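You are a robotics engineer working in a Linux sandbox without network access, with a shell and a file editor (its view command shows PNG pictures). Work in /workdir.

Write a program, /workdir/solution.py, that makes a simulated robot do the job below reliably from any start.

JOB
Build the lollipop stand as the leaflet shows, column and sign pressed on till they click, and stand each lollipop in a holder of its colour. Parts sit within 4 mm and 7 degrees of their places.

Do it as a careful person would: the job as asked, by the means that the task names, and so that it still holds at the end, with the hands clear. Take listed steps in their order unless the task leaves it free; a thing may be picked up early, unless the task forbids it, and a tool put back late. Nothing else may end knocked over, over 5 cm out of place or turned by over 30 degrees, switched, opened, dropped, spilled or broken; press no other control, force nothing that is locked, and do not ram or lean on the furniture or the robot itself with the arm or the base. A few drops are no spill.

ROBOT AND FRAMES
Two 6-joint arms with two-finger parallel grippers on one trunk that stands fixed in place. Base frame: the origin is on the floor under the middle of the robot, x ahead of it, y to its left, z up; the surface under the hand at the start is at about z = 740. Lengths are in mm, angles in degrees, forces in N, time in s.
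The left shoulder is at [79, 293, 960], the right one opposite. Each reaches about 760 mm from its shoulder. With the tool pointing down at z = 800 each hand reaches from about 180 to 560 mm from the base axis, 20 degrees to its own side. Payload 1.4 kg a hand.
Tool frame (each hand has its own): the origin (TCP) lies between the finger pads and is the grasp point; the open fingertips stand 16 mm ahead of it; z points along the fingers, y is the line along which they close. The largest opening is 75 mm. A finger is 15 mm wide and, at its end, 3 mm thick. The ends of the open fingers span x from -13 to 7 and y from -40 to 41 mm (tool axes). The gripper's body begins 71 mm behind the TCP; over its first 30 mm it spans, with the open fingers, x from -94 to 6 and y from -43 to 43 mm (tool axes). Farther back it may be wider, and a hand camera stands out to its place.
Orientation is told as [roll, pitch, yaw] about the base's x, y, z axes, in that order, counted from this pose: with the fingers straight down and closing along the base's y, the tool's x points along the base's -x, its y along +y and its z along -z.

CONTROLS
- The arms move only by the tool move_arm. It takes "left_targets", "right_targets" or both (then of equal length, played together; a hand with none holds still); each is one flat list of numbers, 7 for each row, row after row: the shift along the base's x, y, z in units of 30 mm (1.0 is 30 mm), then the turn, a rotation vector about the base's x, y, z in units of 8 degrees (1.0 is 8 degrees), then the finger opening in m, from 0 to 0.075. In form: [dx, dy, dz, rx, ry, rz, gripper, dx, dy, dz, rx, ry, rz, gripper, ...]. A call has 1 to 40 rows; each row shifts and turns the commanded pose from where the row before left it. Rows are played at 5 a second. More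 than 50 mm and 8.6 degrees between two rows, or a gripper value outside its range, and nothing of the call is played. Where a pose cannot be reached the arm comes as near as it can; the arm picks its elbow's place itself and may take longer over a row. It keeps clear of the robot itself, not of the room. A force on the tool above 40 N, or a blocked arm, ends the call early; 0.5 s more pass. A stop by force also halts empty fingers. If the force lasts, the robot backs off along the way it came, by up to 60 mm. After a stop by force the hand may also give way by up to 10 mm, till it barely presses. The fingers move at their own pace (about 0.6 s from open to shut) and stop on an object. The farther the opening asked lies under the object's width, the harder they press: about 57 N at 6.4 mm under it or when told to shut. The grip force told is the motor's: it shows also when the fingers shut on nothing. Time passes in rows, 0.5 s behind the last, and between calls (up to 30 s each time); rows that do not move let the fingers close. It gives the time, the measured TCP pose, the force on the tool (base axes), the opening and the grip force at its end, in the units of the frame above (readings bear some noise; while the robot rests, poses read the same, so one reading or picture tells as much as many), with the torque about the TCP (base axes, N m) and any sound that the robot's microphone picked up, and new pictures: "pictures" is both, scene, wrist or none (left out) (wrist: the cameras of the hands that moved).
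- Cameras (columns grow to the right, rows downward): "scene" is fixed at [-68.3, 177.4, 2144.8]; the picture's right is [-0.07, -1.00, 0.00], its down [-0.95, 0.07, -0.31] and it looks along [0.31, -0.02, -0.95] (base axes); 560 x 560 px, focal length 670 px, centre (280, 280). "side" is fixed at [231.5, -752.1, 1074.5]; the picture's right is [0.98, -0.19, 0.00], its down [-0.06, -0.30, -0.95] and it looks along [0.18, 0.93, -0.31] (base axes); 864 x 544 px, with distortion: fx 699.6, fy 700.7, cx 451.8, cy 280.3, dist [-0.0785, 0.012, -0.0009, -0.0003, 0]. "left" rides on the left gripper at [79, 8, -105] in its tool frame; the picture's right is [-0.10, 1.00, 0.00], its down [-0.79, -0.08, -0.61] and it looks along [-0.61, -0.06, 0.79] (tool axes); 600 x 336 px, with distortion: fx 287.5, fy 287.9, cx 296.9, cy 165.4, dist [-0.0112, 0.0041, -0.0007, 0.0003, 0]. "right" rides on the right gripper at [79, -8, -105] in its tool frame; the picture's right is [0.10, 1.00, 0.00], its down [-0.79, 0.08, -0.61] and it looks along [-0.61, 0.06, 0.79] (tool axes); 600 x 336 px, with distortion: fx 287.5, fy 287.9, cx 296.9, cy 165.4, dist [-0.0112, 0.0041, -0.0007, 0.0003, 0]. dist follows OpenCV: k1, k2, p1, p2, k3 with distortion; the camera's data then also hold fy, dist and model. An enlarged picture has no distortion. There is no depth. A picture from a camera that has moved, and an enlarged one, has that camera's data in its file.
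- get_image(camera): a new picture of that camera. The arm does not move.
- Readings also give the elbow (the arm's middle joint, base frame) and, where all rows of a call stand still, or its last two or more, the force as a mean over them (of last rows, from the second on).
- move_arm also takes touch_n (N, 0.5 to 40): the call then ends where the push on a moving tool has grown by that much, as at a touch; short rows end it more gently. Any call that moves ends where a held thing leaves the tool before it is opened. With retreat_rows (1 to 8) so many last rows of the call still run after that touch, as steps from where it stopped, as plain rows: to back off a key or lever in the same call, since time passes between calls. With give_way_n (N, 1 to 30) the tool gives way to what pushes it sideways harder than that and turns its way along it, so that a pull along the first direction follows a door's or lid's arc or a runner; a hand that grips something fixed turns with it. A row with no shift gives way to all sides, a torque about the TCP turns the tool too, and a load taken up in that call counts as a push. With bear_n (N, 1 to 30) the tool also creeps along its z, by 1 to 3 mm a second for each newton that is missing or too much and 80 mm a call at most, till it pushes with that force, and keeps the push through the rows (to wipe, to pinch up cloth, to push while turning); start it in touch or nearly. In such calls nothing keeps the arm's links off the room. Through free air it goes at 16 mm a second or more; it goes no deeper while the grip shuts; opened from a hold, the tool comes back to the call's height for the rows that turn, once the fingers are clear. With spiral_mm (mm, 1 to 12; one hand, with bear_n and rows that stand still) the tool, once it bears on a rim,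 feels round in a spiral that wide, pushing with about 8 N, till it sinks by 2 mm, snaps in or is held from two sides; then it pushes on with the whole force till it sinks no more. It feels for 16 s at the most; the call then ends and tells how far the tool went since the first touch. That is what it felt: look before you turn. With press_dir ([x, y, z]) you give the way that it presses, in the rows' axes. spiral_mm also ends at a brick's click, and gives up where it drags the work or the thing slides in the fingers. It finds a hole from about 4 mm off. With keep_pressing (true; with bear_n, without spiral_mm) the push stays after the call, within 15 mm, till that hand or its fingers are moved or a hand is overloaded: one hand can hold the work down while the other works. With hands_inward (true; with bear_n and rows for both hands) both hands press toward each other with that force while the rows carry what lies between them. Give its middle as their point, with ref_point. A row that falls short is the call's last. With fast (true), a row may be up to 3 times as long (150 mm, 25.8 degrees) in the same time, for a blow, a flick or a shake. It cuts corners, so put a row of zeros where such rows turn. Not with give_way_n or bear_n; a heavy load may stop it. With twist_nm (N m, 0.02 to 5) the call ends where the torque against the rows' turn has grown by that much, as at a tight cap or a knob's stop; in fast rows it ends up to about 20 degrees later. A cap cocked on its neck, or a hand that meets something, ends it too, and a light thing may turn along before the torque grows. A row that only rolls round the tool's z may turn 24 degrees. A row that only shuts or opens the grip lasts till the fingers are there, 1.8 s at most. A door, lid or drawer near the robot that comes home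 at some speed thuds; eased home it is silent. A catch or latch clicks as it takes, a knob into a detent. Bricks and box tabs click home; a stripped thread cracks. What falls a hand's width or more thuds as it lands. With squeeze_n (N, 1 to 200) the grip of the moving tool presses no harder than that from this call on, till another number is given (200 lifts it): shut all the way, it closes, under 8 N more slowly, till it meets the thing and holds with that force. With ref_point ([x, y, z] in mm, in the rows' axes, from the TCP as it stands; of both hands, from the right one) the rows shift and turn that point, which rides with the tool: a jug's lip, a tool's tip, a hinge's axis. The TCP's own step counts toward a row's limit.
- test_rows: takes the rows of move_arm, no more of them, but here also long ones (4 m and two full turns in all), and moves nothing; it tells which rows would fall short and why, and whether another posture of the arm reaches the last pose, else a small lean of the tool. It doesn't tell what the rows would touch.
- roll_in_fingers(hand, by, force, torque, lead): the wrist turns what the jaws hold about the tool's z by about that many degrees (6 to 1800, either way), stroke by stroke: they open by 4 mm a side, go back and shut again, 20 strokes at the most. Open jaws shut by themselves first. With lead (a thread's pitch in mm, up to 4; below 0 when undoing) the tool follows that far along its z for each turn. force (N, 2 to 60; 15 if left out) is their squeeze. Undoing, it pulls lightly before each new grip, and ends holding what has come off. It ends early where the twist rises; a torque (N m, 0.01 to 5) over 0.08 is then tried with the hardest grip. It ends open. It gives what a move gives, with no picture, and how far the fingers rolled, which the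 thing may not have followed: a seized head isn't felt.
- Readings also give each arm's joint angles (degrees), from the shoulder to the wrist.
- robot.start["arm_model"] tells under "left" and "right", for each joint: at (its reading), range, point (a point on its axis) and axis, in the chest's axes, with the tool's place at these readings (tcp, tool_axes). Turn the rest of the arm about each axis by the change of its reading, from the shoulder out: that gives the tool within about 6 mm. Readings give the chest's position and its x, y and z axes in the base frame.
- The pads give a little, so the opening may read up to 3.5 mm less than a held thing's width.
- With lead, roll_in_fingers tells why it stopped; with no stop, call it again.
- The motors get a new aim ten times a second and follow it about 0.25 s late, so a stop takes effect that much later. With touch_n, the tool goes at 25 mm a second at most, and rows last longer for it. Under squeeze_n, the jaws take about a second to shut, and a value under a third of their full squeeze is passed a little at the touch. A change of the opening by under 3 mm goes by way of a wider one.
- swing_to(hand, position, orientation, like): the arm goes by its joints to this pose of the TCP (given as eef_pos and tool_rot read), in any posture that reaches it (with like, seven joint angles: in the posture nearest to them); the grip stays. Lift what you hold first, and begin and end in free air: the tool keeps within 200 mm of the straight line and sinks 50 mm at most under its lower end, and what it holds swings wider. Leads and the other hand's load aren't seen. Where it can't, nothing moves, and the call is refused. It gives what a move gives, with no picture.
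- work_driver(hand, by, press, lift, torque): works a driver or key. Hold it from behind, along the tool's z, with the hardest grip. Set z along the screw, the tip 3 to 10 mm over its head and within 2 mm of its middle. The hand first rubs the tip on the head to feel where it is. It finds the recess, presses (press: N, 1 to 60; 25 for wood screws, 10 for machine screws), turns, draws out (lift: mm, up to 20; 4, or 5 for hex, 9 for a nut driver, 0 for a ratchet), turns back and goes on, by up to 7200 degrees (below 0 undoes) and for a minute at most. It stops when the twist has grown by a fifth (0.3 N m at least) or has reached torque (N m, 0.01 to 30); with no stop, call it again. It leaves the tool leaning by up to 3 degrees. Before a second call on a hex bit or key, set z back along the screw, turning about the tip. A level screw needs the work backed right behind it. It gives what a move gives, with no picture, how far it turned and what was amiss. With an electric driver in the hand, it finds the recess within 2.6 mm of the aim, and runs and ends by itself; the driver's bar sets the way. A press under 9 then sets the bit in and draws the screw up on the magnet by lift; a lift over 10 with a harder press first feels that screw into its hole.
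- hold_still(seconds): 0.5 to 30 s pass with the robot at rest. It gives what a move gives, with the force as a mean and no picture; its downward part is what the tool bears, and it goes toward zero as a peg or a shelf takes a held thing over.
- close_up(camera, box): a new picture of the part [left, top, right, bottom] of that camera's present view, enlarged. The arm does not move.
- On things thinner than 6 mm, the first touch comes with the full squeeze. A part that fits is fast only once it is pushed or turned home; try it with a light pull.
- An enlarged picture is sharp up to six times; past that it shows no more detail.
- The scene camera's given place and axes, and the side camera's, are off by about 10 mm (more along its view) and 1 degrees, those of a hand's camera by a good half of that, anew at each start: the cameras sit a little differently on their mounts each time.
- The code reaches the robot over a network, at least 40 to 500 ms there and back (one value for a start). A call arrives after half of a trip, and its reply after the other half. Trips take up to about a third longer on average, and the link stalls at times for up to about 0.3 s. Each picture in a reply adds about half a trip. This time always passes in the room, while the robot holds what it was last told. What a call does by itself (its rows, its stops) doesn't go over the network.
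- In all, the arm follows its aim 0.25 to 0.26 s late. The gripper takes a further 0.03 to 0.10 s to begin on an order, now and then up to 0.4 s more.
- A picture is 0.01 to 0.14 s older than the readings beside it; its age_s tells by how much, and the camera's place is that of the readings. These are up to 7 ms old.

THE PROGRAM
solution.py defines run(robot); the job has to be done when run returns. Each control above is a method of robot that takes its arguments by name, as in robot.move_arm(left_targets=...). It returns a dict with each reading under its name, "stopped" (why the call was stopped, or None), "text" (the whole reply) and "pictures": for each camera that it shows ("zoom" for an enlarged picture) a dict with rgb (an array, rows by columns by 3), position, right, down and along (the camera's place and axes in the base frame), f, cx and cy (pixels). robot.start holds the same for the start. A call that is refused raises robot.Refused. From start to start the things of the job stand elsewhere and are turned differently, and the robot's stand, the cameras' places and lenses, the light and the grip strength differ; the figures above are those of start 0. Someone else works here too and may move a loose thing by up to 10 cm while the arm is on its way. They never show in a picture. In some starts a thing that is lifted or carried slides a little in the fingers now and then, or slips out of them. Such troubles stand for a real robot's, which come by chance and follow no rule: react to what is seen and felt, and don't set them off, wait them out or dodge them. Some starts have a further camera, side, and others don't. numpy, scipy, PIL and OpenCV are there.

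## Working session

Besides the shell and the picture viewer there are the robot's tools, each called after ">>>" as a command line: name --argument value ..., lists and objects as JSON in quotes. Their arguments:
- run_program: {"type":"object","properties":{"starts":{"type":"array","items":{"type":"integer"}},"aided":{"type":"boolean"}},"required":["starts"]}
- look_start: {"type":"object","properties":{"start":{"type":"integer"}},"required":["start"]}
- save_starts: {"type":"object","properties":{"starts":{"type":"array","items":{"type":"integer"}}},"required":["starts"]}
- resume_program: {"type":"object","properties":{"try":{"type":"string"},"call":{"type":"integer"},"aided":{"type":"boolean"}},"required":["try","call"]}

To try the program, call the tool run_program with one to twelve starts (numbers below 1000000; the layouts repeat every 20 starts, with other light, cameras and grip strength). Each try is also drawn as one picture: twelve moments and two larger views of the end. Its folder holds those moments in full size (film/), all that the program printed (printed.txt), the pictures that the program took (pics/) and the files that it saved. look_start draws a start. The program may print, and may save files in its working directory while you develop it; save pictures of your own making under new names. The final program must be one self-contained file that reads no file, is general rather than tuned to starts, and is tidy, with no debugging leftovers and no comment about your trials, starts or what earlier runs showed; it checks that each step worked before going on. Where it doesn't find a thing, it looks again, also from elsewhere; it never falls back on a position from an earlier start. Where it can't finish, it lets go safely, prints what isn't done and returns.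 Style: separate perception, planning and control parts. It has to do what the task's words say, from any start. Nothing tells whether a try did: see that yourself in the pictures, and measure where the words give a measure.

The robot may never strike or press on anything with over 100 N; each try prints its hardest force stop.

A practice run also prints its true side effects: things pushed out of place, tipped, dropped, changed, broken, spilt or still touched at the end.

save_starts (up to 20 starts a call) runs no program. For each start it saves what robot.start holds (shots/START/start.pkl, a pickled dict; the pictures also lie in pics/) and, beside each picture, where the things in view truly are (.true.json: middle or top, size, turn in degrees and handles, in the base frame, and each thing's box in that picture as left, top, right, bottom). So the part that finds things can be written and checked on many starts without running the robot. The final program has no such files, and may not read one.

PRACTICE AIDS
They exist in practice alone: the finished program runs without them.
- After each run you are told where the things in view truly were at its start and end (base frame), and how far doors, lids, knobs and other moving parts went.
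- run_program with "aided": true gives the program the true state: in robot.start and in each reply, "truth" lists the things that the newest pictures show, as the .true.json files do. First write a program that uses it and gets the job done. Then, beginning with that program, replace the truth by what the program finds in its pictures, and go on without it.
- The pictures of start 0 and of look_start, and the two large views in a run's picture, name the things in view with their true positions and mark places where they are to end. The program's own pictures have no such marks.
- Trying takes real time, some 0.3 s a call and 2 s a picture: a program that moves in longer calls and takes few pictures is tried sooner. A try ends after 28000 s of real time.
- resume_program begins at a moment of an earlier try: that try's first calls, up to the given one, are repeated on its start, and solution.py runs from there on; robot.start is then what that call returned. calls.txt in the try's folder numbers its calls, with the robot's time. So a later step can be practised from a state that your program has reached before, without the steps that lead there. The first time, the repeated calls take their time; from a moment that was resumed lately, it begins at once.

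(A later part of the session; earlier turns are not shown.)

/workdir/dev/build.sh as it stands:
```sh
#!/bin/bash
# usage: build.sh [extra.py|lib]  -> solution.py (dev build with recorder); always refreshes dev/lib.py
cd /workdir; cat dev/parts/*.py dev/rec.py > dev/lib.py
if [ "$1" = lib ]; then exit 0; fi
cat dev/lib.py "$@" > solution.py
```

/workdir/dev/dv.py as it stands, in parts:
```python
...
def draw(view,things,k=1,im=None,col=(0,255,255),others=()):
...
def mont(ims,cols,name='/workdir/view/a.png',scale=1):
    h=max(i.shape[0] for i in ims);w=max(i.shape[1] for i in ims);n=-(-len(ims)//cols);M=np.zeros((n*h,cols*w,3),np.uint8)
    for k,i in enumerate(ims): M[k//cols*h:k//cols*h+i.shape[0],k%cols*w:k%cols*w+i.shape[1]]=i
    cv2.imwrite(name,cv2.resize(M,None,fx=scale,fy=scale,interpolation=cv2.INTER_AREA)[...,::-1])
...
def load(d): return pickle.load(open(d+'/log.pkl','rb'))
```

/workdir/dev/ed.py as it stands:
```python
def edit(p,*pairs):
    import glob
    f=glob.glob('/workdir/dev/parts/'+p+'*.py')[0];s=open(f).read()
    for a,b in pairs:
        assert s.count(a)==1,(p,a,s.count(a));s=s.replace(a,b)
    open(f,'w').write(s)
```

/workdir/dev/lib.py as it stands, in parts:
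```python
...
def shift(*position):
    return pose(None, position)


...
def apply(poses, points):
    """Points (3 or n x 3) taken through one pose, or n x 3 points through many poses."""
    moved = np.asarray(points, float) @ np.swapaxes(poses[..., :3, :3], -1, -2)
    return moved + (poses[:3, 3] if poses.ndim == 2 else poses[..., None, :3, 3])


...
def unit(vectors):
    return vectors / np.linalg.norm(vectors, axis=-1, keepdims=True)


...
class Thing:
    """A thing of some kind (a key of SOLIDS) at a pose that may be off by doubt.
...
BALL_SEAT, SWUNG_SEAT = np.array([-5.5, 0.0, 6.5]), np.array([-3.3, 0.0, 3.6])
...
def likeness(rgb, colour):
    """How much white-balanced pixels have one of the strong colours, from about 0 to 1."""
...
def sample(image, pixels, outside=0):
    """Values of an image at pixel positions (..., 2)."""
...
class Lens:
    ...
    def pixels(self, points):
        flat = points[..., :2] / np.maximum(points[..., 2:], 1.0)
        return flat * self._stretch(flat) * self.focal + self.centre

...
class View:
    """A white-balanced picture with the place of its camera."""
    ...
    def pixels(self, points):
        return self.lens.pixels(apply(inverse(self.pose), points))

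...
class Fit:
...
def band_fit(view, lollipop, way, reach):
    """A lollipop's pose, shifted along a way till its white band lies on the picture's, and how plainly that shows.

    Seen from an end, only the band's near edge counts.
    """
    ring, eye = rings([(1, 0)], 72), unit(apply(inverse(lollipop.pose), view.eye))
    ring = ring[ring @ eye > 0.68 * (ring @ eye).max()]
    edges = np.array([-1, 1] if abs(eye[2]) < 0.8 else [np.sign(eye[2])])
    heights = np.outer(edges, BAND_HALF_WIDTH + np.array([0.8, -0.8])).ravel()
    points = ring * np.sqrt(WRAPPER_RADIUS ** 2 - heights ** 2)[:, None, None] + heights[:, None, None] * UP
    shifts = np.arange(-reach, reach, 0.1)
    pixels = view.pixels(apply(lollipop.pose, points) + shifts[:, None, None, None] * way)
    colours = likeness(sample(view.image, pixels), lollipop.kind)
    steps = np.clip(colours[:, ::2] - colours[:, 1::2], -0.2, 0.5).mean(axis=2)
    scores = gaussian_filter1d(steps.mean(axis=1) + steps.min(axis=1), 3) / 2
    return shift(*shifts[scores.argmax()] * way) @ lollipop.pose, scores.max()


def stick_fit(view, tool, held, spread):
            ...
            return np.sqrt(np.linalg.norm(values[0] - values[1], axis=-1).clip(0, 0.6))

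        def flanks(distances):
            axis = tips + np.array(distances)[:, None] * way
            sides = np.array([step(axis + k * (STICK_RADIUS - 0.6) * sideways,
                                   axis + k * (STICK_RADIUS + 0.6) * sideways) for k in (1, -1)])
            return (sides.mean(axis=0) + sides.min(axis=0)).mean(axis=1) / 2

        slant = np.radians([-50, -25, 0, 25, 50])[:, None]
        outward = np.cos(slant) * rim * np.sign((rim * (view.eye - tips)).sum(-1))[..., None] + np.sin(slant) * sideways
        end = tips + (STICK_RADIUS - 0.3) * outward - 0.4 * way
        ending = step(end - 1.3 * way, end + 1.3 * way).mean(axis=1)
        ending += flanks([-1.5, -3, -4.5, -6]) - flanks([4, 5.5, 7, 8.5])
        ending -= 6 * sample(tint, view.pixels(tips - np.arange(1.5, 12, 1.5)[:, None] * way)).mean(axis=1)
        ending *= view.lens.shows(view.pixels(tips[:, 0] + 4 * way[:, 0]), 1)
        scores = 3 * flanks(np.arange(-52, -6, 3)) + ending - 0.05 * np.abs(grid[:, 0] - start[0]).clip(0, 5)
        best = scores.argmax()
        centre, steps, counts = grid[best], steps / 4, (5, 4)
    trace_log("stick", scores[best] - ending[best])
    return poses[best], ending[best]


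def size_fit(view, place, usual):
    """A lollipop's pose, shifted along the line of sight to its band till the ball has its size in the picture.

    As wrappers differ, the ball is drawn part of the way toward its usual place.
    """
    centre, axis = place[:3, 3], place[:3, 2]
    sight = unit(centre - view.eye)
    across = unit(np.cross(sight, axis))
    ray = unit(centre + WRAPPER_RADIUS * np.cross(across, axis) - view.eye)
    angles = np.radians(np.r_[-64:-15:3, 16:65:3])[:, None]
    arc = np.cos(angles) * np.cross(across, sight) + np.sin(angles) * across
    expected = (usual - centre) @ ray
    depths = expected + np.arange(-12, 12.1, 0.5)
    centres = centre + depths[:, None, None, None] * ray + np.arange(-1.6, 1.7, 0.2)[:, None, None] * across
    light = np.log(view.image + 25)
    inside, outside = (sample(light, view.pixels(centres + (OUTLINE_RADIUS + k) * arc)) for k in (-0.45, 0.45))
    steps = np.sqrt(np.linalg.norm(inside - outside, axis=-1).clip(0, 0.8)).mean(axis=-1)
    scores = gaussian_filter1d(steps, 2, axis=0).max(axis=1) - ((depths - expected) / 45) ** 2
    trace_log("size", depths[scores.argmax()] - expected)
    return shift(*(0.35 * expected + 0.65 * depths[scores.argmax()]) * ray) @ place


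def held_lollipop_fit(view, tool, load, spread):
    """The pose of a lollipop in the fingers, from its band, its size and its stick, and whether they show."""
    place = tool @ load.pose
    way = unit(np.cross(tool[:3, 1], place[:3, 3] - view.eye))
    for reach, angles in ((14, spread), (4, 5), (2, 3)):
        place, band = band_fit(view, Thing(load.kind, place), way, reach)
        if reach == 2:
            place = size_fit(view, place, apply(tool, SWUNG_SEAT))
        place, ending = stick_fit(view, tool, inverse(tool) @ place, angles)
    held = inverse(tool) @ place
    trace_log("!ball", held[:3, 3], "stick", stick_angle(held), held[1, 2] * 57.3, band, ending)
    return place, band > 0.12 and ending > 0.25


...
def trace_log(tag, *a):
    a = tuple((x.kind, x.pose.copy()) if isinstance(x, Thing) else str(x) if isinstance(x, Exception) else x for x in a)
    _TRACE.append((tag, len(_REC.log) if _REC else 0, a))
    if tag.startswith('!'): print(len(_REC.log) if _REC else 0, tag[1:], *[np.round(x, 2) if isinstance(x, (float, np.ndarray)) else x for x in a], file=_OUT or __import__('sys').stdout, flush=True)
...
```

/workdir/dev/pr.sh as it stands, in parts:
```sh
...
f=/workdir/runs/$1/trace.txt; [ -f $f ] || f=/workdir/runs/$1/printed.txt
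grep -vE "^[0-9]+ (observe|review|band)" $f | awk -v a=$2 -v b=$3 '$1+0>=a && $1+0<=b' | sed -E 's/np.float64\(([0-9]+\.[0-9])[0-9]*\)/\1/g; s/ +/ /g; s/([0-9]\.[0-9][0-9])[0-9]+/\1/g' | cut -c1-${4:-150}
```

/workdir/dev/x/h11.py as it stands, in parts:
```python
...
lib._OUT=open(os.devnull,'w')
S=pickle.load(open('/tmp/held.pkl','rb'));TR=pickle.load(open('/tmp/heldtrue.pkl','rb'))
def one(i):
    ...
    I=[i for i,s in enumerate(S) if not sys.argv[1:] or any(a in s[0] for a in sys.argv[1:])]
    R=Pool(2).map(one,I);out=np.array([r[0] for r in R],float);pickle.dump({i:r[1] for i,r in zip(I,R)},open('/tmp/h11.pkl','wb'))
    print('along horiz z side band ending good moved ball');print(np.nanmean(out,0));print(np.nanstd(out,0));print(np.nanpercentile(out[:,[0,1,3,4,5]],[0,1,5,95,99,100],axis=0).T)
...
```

```bash
cd /workdir/dev; python - <<'E'
from ed import edit
edit('20',("""    colours = likeness(sample(view.image, pixels), lollipop.kind)
""","""    values = sample(view.image, pixels)
    colours = likeness(values, lollipop.kind) - 0.4 * np.log(values.min(axis=-1) + 20)
"""),
("""        ending -= 6 * sample(tint, view.pixels(tips - np.arange(1.5, 12, 1.5)[:, None] * way)).mean(axis=1)
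""","""        ending -= 6 * tinge(np.arange(1.5, 12, 1.5))
"""),
("""        slant = np.radians([-50""","""        def tinge(distances):
            return sample(tint, view.pixels(tips - distances[:, None] * way)).mean(axis=1)

        slant = np.radians([-50"""),
("""        scores = 3 * flanks(np.arange(-52, -6, 3)) + ending - 0.05 * np.abs(grid[:, 0] - start[0]).clip(0, 5)
""","""        scores = 3 * flanks(np.arange(-52, -6, 3)) - 12 * tinge(np.arange(12, 44, 2)) + ending
        scores -= 0.05 * np.abs(grid[:, 0] - start[0]).clip(0, 5)
"""),
("""    centres = centre + depths[:, None, None, None] * ray + np.arange(-1.6, 1.7, 0.2)[:, None, None] * across
""","""    asides = np.arange(-3, 3.1, 0.2)
    centres = centre + depths[:, None, None, None] * ray + asides[:, None, None] * across
"""),
("""    scores = gaussian_filter1d(steps, 2, axis=0).max(axis=1) - ((depths - expected) / 45) ** 2
    trace_log("size", depths[scores.argmax()] - expected)
    return shift(*(0.35 * expected + 0.65 * depths[scores.argmax()]) * ray) @ place
""","""    scores = gaussian_filter1d(steps, 2, axis=0) - ((depths[:, None] - expected) / 45) ** 2 - (asides / 20) ** 2
    k, j = np.unravel_index(scores.argmax(), scores.shape)
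    trace_log("size", depths[k] - expected)
    return shift(*(0.35 * expected + 0.65 * depths[k]) * ray + asides[j] * across) @ place
"""),
("return place, band > 0.12 and ending > 0.25","return place, band > 0.08 and ending > 0.25"))
E
cd ..; dev/build.sh lib;  python dev/x/h11.py | sed 's/np.float64//g'
```

```text
along horiz z side band ending good moved ball
[-0.61  0.11  1.06 -0.16  0.37  0.99  0.99  0.62 -2.03 -0.01  5.05]
[1.22 1.14 0.82 0.61 0.08 0.21 0.09 1.7  2.27 1.04 1.68]
[[ -9.17  -3.12  -2.44   1.24   2.24   3.2 ]
 [-11.33  -2.32  -1.61   1.77   2.68   3.57]
 [ -1.7   -1.53  -1.15   0.81   1.09   3.31]
 [  0.07   0.12   0.22   0.47   0.49   0.5 ]
 [  0.     0.42   0.64   1.31   1.39   1.43]]
off [('15_3', 409, [-9.2, -0.9]), ('16_22', 571, [-0.8, 3.3]), ('16_22', 573, [-3.4, -0.4]), ('18_22', 336, [-4.9, -0.4]), ('18_22', 353, [-5.6, 0.8])]
bad [('15_3', 409), ('15_7', 156), ('15_7', 312), ('15_7', 673), ('18_22', 234), ('18_22', 240), ('18_22', 244)]
moved [(111, '15_13', 659, (2.6)), (125, '15_19', 287, (3.8)), (163, '15_3', 409, (2.7)), (212, '15_7', 673, (3.0)), (270, '16_22', 283, (14.5)), (274, '16_22', 317, (14.5)), (278, '16_22', 356, (30.7)), (285, '16_22', 411, (19.5)), (465, '18_22', 217, (6.3)), (469, '18_22', 240, (3.0)), (470, '18_22', 242, (5.1)), (472, '18_22', 323, (13.2)), (473, '18_22', 327, (13.5)), (474, '18_22', 331, (14.5)), (740, '18_55', 338, (2.8))]
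```

```bash
cd /workdir; cat > dev/x/h12.py <<'E'
import sys; sys.path.insert(0,'/workdir/dev')
from dv import *
S=pickle.load(open('/tmp/held.pkl','rb'));N=pickle.load(open('/tmp/h11.pkl','rb'));ims=[]
for a in sys.argv[1:]:
    i=int(a) if a.isdigit() else next(i for i,s in enumerate(S) if s[0][1:3]+'_'+s[0][9:]+':'+str(s[2])==a)
    run,nx,k,p,cam,tool,gap,kind,P,prior=S[i];v=View(p,cam);v.image=255*(np.clip(v.image,0,255)/255)**.7
    im=draw(v,[Thing(kind,P)],1.5,col=(255,255,0));im=draw(v,[Thing(kind,N[i])],1.5,im)
    c=(v.pixels(apply(P,(0,0,-30)))*1.5).astype(int);x=np.clip(c[0]-150,0,im.shape[1]-300);y=np.clip(c[1]-210,0,im.shape[0]-420);im=im[y:y+420,x:x+300].copy()
    cv2.putText(im,a,(4,16),0,.5,(255,255,0));ims.append(im)
mont(ims,6)
E
python dev/x/h12.py 125 270 274 278 285 465 470 472 18_22:154 18_22:336 15_7:156 15_7:312
```

```text
(no output)
```

View /workdir/view/a.png

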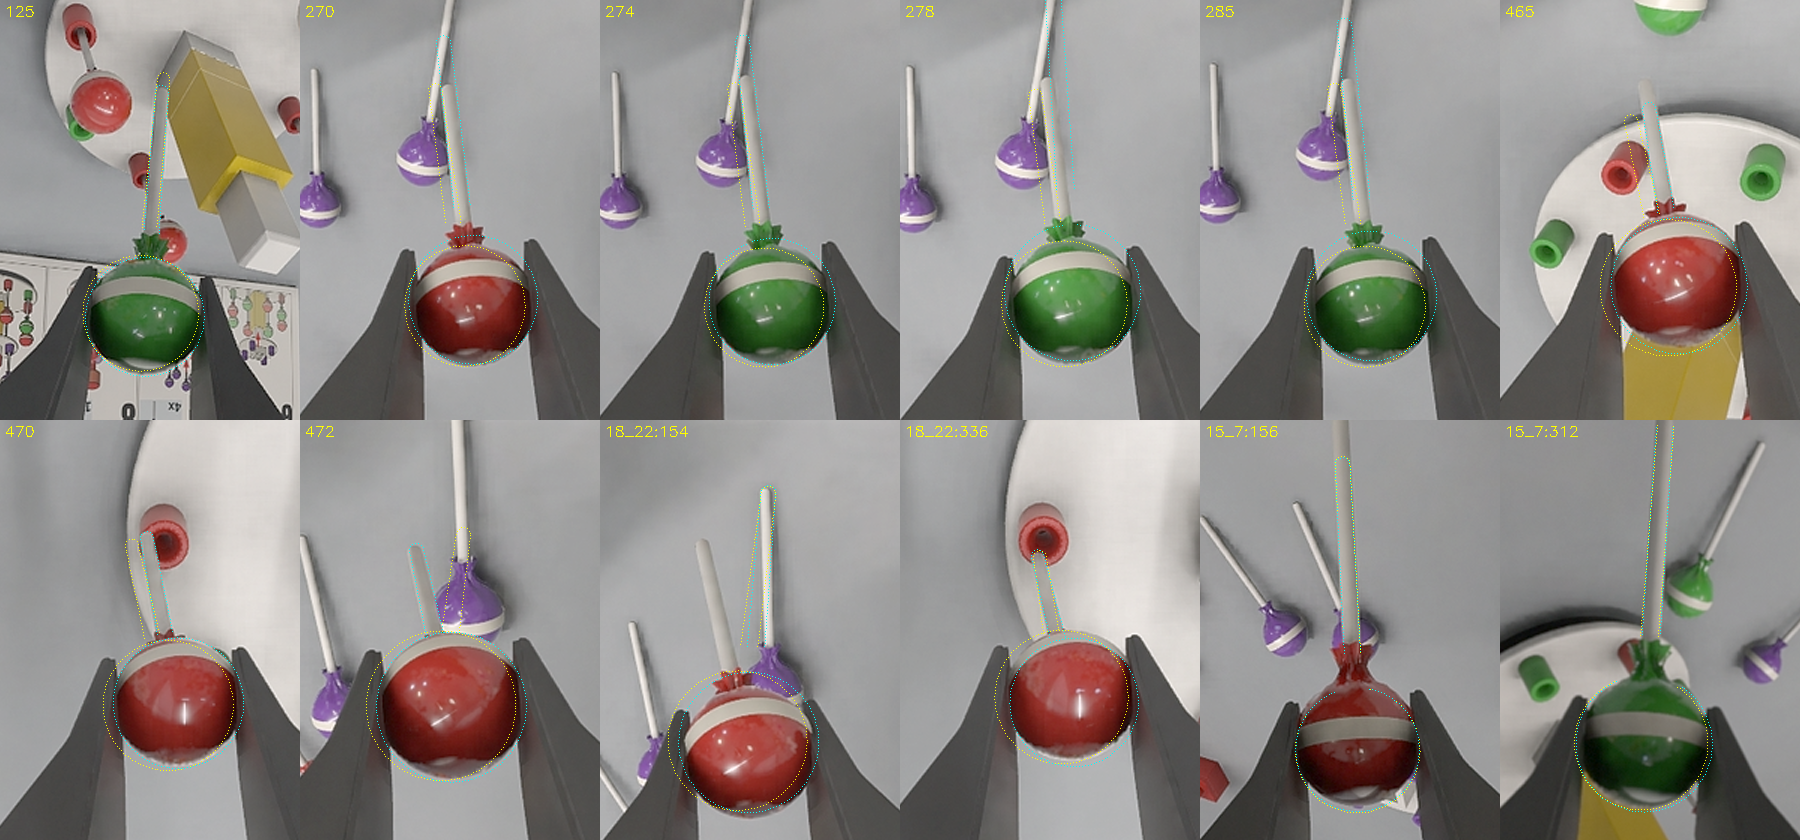

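```bash
cd /workdir/dev; python - <<'E'
from ed import edit
edit('20',("""        scores = 3 * flanks(np.arange(-52, -6, 3)) - 12 * tinge(np.arange(12, 44, 2)) + ending
""","""        stretches = np.array([flanks(np.arange(-20, -6, 3) - back) for back in (0, 15, 30)])
        scores = 2 * (stretches.mean(axis=0) + stretches.min(axis=0)) - 12 * tinge(np.arange(12, 44, 2)) + ending
"""),
("""        if reach == 2:
            place = size_fit(view, place, apply(tool, SWUNG_SEAT))
""","""        place = size_fit(view, place, apply(tool, SWUNG_SEAT))
"""),
("for reach, angles in ((14, spread), (4, 5), (2, 3)):","for reach, angles in ((14, spread), (4, 8), (2, 3)):"))
E
cd ..; dev/build.sh lib;  python dev/x/h11.py | sed 's/np.float64//g'; python dev/x/h12.py 125 270 274 278 285 465 470 472 18_22:154 18_22:336 15_7:156 15_7:312
```

```text
along horiz z side band ending good moved ball
[-0.65  0.06  1.06 -0.16  0.44  0.99  1.    0.96 -2.19 -0.01  5.19]
[1.11 0.99 0.79 0.59 0.04 0.21 0.06 2.54 2.13 1.04 1.56]
[[-3.37 -2.97 -2.36  1.2   2.02  6.78]
 [-2.21 -1.93 -1.32  1.56  2.44  7.99]
 [-1.8  -1.54 -1.19  0.81  1.04  1.27]
 [ 0.21  0.27  0.36  0.48  0.49  0.5 ]
 [ 0.    0.51  0.64  1.3   1.39  1.43]]
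off [('15_3', 409, [6.8, 1.0]), ('16_22', 573, [-3.4, -0.3]), ('16_37', 116, [-3.3, -0.3])]
bad [('15_7', 156), ('15_7', 312), ('15_7', 673)]
moved [(16, '15_0', 356, (4.1)), (125, '15_19', 287, (4.3)), (126, '15_19', 292, (4.2)), (162, '15_3', 406, (17.5)), (163, '15_3', 409, (27.0)), (164, '15_3', 411, (3.2)), (179, '15_7', 156, (7.0)), (212, '15_7', 673, (21.3)), (238, '16_21', 251, (4.1)), (270, '16_22', 283, (14.1)), (274, '16_22', 317, (3.4)), (277, '16_22', 351, (7.0)), (278, '16_22', 356, (16.6)), (285, '16_22', 411, (2.8)), (292, '16_22', 568, (4.7)), (293, '16_22', 571, (8.9)), (310, '16_25', 113, (16.0)), (411, '16_37', 139, (5.3)), (437, '16_37', 542, (3.6)), (452, '18_22', 154, (21.8)), (453, '18_22', 161, (25.2)), (454, '18_22', 167, (27.6)), (456, '18_22', 172, (2.7)), (465, '18_22', 217, (6.7)), (466, '18_22', 225, (4.8)), (467, '18_22', 234, (3.9)), (470, '18_22', 242, (5.3)), (471, '18_22', 244, (5.3)), (472, '18_22', 323, (13.1)), (473, '18_22', 327, (14.6))]
```

View /workdir/view/a.png

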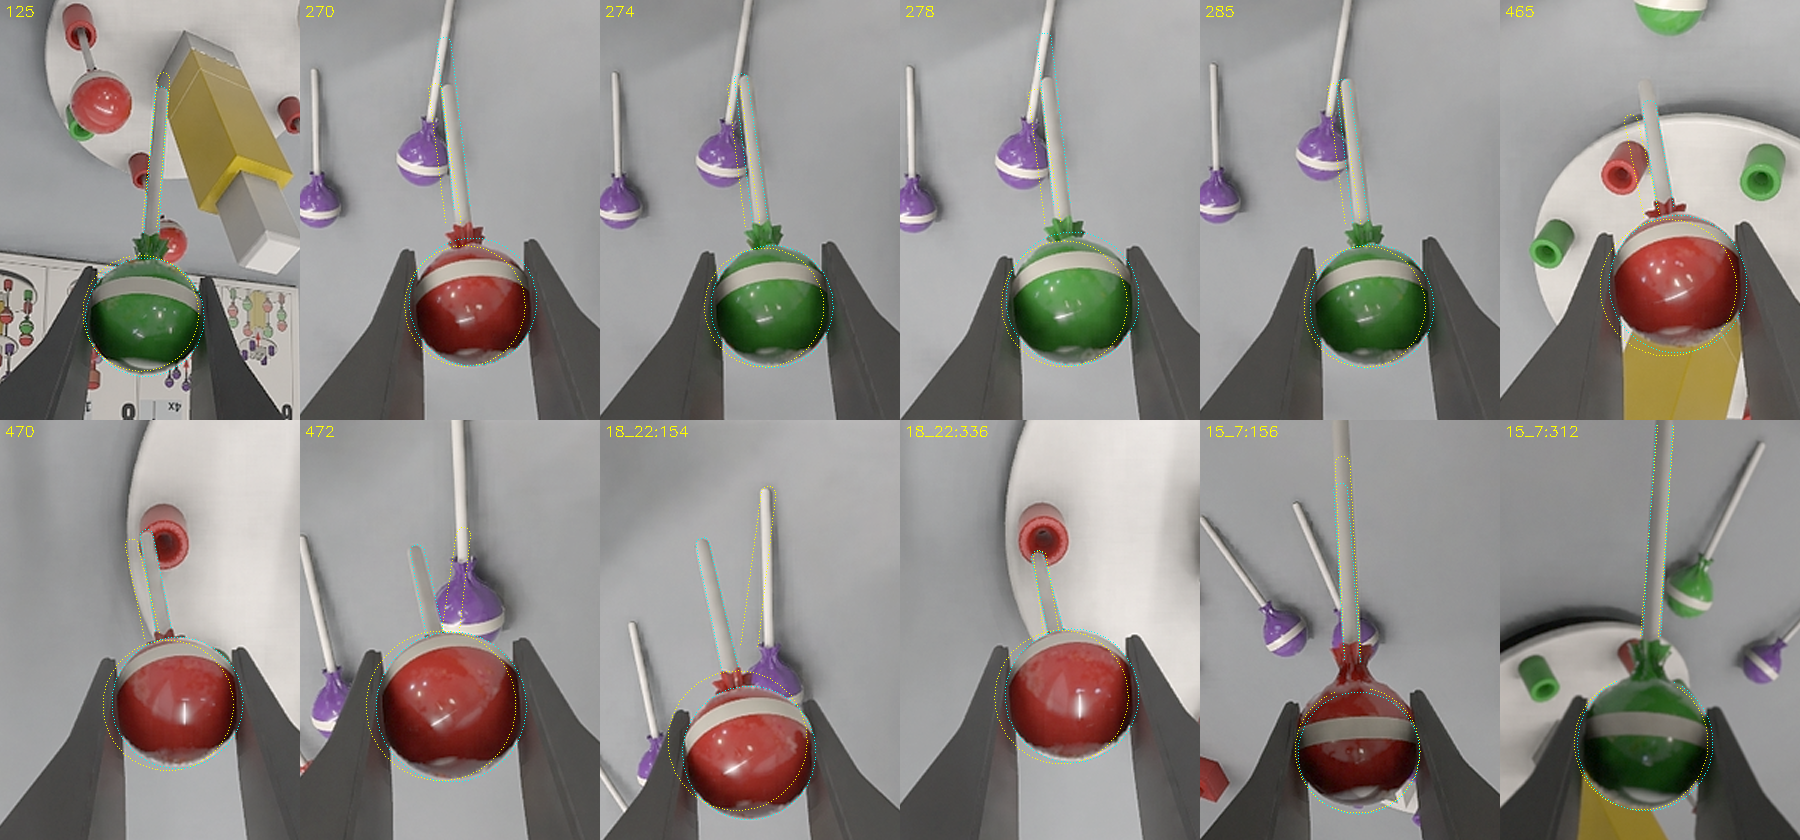

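```bash
cd /workdir; python dev/x/h12.py 16 126 162 163 212 238 277 292 293 310 411 437
```

```text
(no output)
```

View /workdir/view/a.png

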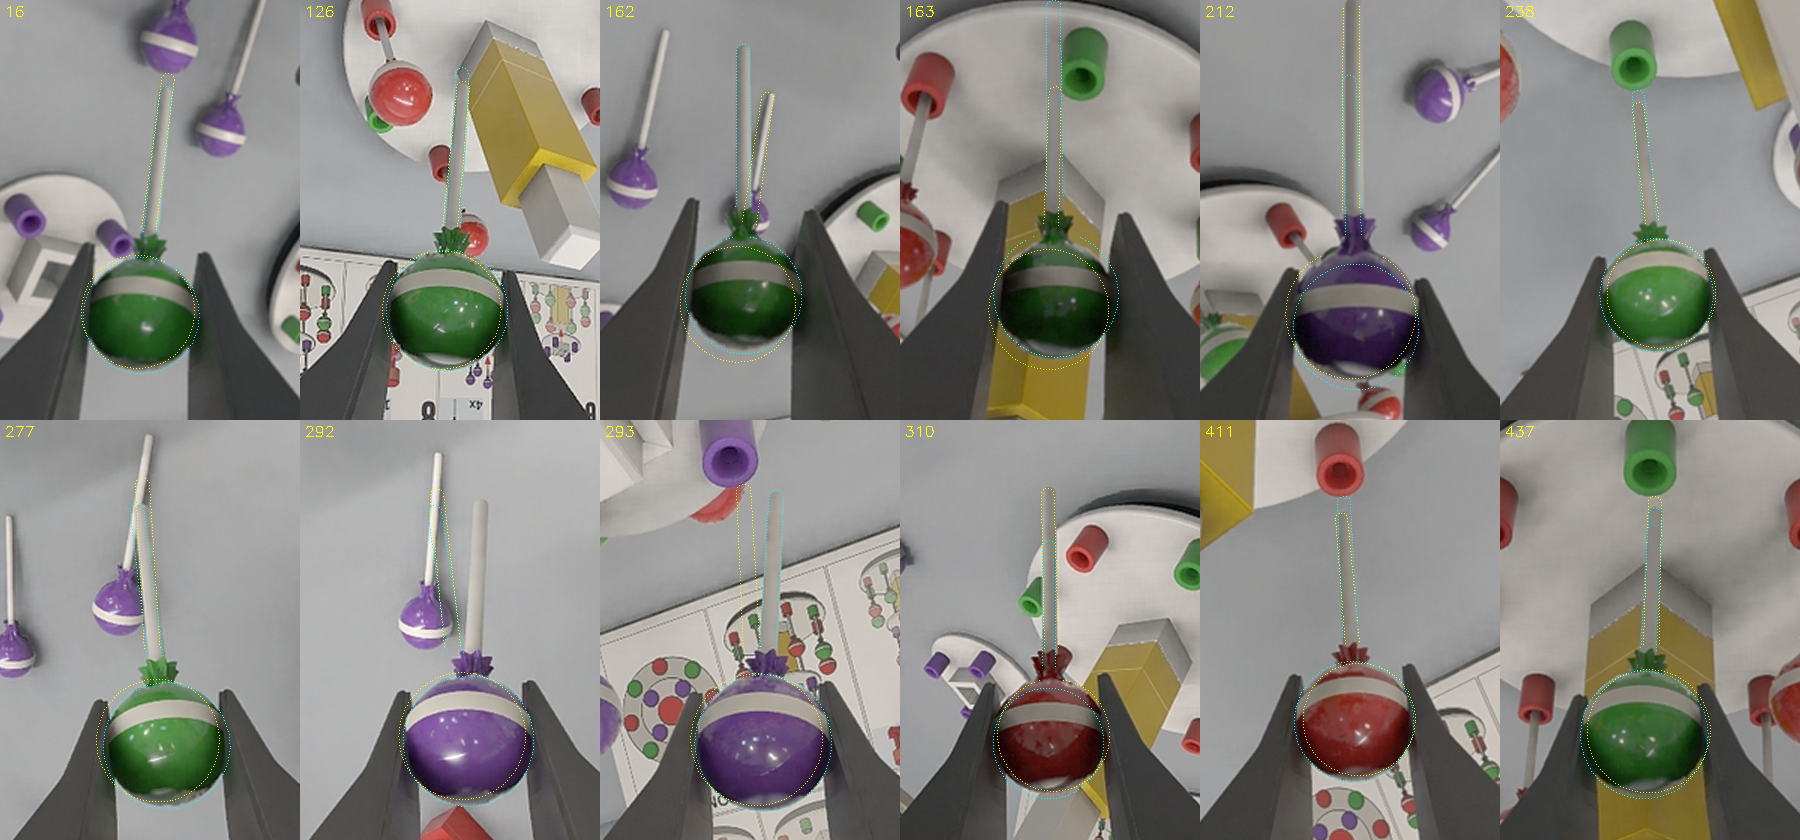

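```bash
cd /workdir; python - <<'E'
import sys; sys.path.insert(0,'/workdir/dev')
from dv import *
S=pickle.load(open('/tmp/held.pkl','rb'));TR=pickle.load(open('/tmp/heldtrue.pkl','rb'));N=pickle.load(open('/tmp/h11.pkl','rb'))
D=load('runs/018_start34')
print([x for t,k,x in D['trace'] if t=='!==== next' and 330<k<420])
for i,(run,nx,k,p,cam,tool,gap,kind,P,prior) in enumerate(S):
    if run=='018_start34' and 345<k<411 and (run,k) in TR:
        true=apply(tool,TR[run,k]);print(k,(true-apply(P,(0,0,-34))).round(1),(true-apply(N[i],(0,0,-34))).round(1),'axis',P[:3,2],'cam',unit(cam[:3,3]-P[:3,3]))
for k in (358,359,369,370,375,383,392,409):
    T=D['log'][k-1][2]['truth'];print(k,[(t['name'][:5],t['centre'],t['yaw'],t['tilt'],t.get('size')) for t in T if 'apple' in t['name'] and t['centre'][2]>815 or 'large' in t['name']])
print(D['log'][358][2]['truth'][0])
E
grep -h " dip " runs/018*/trace.txt | sed 's/[][]//g' | awk '{n++; if($5>3.5) b++} END {print n,b}'; for r in runs/018*; do echo -n "${r:5} "; grep -h " dip " $r/trace.txt | sed 's/[][]//g' | awk '{printf "%s", ($5>3.5?"X":".")} END {print ""}'; done
```

```text
[('green', array([398.12, 511.58, 752.5 ]), ('large tier', 5), {'left': np.float64(0.13186143772365735), 'right': np.float64(0.1624445944165771)})]
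351 [-0.6 -0.5  1. ] [-0.2 -0.5  1. ] axis [ 0.01 -0.02  1.  ] cam [0.1  0.79 0.61]
361 [-0.2 -1.9  0.9] [ 0.  -2.5  0.5] axis [-0.01 -0.01  1.  ] cam [0.09 0.8  0.59]
363 [-0.4 -1.1  0.7] [ 0.1 -1.4  0.5] axis [-0.    0.01  1.  ] cam [0.09 0.81 0.58]
372 [ 0.1 -1.3  1.2] [ 0.4 -1.6  1.1] axis [0.   0.01 1.  ] cam [0.09 0.81 0.58]
377 [-0.2 -1.   1.4] [ 0.2 -1.5  1.3] axis [0. 0. 1.] cam [0.09 0.8  0.59]
385 [-0.4 -1.5  0.5] [ 0.2 -1.2  1. ] axis [ 0.01 -0.01  1.  ] cam [0.1  0.8  0.59]
394 [ 0.  -1.4  1.7] [ 0.4 -1.9  1.4] axis [-0.  0.  1.] cam [0.1  0.81 0.58]
396 [-0.1 -0.1  0.7] [ 0.2 -0.6  0.6] axis [0.   0.02 1.  ] cam [0.09 0.81 0.58]
398 [-0.2 -1.3  1.1] [ 0.2 -1.3  1.1] axis [-0.01 -0.03  1.  ] cam [0.09 0.79 0.61]
400 [ 0.3 -0.8  0.7] [ 0.6 -1.2  0.6] axis [0.01 0.01 1.  ] cam [0.1  0.81 0.58]
358 [('large', [485.0, 70.0, 768.0], -91.0, 0, [170.0, 170.0, 24.0]), ('apple', [434.0, 14.0, 832.0], 179.0, 1, [25.0, 25.0, 93.0])]
359 [('large', [485.0, 70.0, 768.0], -91.0, 0, [170.0, 170.0, 24.0]), ('apple', [433.0, 15.0, 826.0], 179.0, 2, [25.0, 25.0, 93.0])]
369 [('large', [485.0, 70.0, 768.0], -91.0, 0, [170.0, 170.0, 24.0]), ('apple', [435.0, 16.0, 833.0], 180.0, 1, [25.0, 25.0, 93.0])]
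370 [('large', [485.0, 70.0, 768.0], -91.0, 0, [170.0, 170.0, 24.0]), ('apple', [436.0, 16.0, 826.0], 180.0, 1, [25.0, 25.0, 93.0])]
375 [('large', [485.0, 70.0, 768.0], -91.0, 0, [170.0, 170.0, 24.0]), ('apple', [437.0, 16.0, 826.0], 180.0, 2, [25.0, 25.0, 93.0])]
383 [('large', [485.0, 70.0, 768.0], -91.0, 0, [170.0, 170.0, 24.0]), ('apple', [434.0, 16.0, 826.0], 179.0, 1, [25.0, 25.0, 93.0])]
392 [('large', [485.0, 70.0, 768.0], -91.0, 0, [170.0, 170.0, 24.0]), ('apple', [436.0, 13.0, 826.0], 180.0, 2, [25.0, 25.0, 93.0])]
409 [('large', [485.0, 70.0, 768.0], -91.0, 0, [170.0, 170.0, 24.0]), ('apple', [436.0, 16.0, 826.0], -180.0, 2, [25.0, 25.0, 93.0])]
{'name': 'large stand tier', 'centre': [485.0, 70.0, 768.0], 'size': [170.0, 170.0, 24.0], 'yaw': -91.0, 'tilt': 0, 'foot_top_z': [756.0, 780.0]}
147 19
018_start22 XX.
018_start24 ............
018_start29 ............
018_start34 .X.....XXX.XXXXXXXX......
018_start46 ....X..........................
018_start48 .X......X.....
018_start51 ............
018_start55 .......X.....
018_start56 ....X........
018_start58 ............
```

```bash
cd /workdir; ls dev dev/parts dev/x; wc -l dev/parts/*; cat dev/build.sh; cat dev/main.py; cat dev/rec.py
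```

```text
dev:
base0.py
bases.pkl
build.sh
cal1.pkl
cal1x.pkl
dv.py
ed.py
fit0.py
kin0.py
lib.py
main.py
mont.py
ov.py
parts
parts_016
parts_018
pr.sh
rec.py
sol_015.py
sum.py
tr.py
x

dev/parts:
10_geometry.py
20_perception.py
25_calibration.py
28_world.py
30_planning.py
40_control.py
50_job.py

dev/x:
a1.py
a2.py
a3.py
a4.py
b1.py
b2.py
b3.py
bar.py
c1.py
e1.py
e2.py
e3.py
e4.py
e5.py
f1.py
f2.py
f3.py
f4.py
h1.py
h10.py
h11.py
h12.py
h2.py
h3.py
h4.py
h5.py
h6.py
h7.py
h8.py
h9.py
k1.py
k2.py
k3.py
k4.py
k5.py
l1.py
l2.py
l3.py
m1.py
m2.py
m3.py
p1.py
probe_main.py
s1.py
s2.py
s3.py
s4.py
t1.py
t2.py
t3.py
v.py
   432 dev/parts/10_geometry.py
   545 dev/parts/20_perception.py
   101 dev/parts/25_calibration.py
   336 dev/parts/28_world.py
   487 dev/parts/30_planning.py
   189 dev/parts/40_control.py
   433 dev/parts/50_job.py
  2523 total
#!/bin/bash
# usage: build.sh [extra.py|lib]  -> solution.py (dev build with recorder); always refreshes dev/lib.py
cd /workdir; cat dev/parts/*.py dev/rec.py > dev/lib.py
if [ "$1" = lib ]; then exit 0; fi
cat dev/lib.py "$@" > solution.py
def run(robot):
    R=Recorder(robot);t0=_tm.time();job=Job(R)
    job.PATIENCE=5
    try: job.build();job.finish()
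    except Exception: _tb.print_exc(file=__import__('sys').stdout);trace_log('!SETBACK','CRASH')
    R.save()
    sb=[(n,a[0][:50]) for t,n,a in _TRACE if t=='!SETBACK']
    print('remaining',len(job.world.remaining()),'setbacks',sb,'real',int(_tm.time()-t0))

# ---- dev only ----
import pickle as _pk, time as _tm, traceback as _tb
np.set_printoptions(precision=2, suppress=True, linewidth=220)
_TRACE = []
def trace_log(tag, *a):
    a = tuple((x.kind, x.pose.copy()) if isinstance(x, Thing) else str(x) if isinstance(x, Exception) else x for x in a)
    _TRACE.append((tag, len(_REC.log) if _REC else 0, a))
    if tag.startswith('!'): print(len(_REC.log) if _REC else 0, tag[1:], *[np.round(x, 2) if isinstance(x, (float, np.ndarray)) else x for x in a], file=_OUT or __import__('sys').stdout, flush=True)
_OUT = None
_REC = None
def _pack(r):
    r = dict(r)
    if r.get('pictures'):
        r['pictures'] = {k: {**p, 'rgb': cv2.imencode('.png', p['rgb'])[1]} for k, p in r['pictures'].items()}
    return r
class Recorder:
    def __init__(s, robot):
        global _REC, _OUT; _REC = s; _OUT = open('trace.txt', 'w')
        s.robot = robot; s.start = robot.start; s.Refused = robot.Refused; s.log = []; s.first = _pack(robot.start)
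    def __getattr__(s, name):
        def call(**kw):
            try: r = getattr(s.robot, name)(**kw)
            except s.Refused as e:
                s.log.append((name, kw, {'refused': str(e)})); raise
            s.log.append((name, kw, _pack(r))); return r
        return call
    def save(s):
        _pk.dump(dict(start=s.first, log=s.log, trace=_TRACE), open('log.pkl', 'wb'))
```

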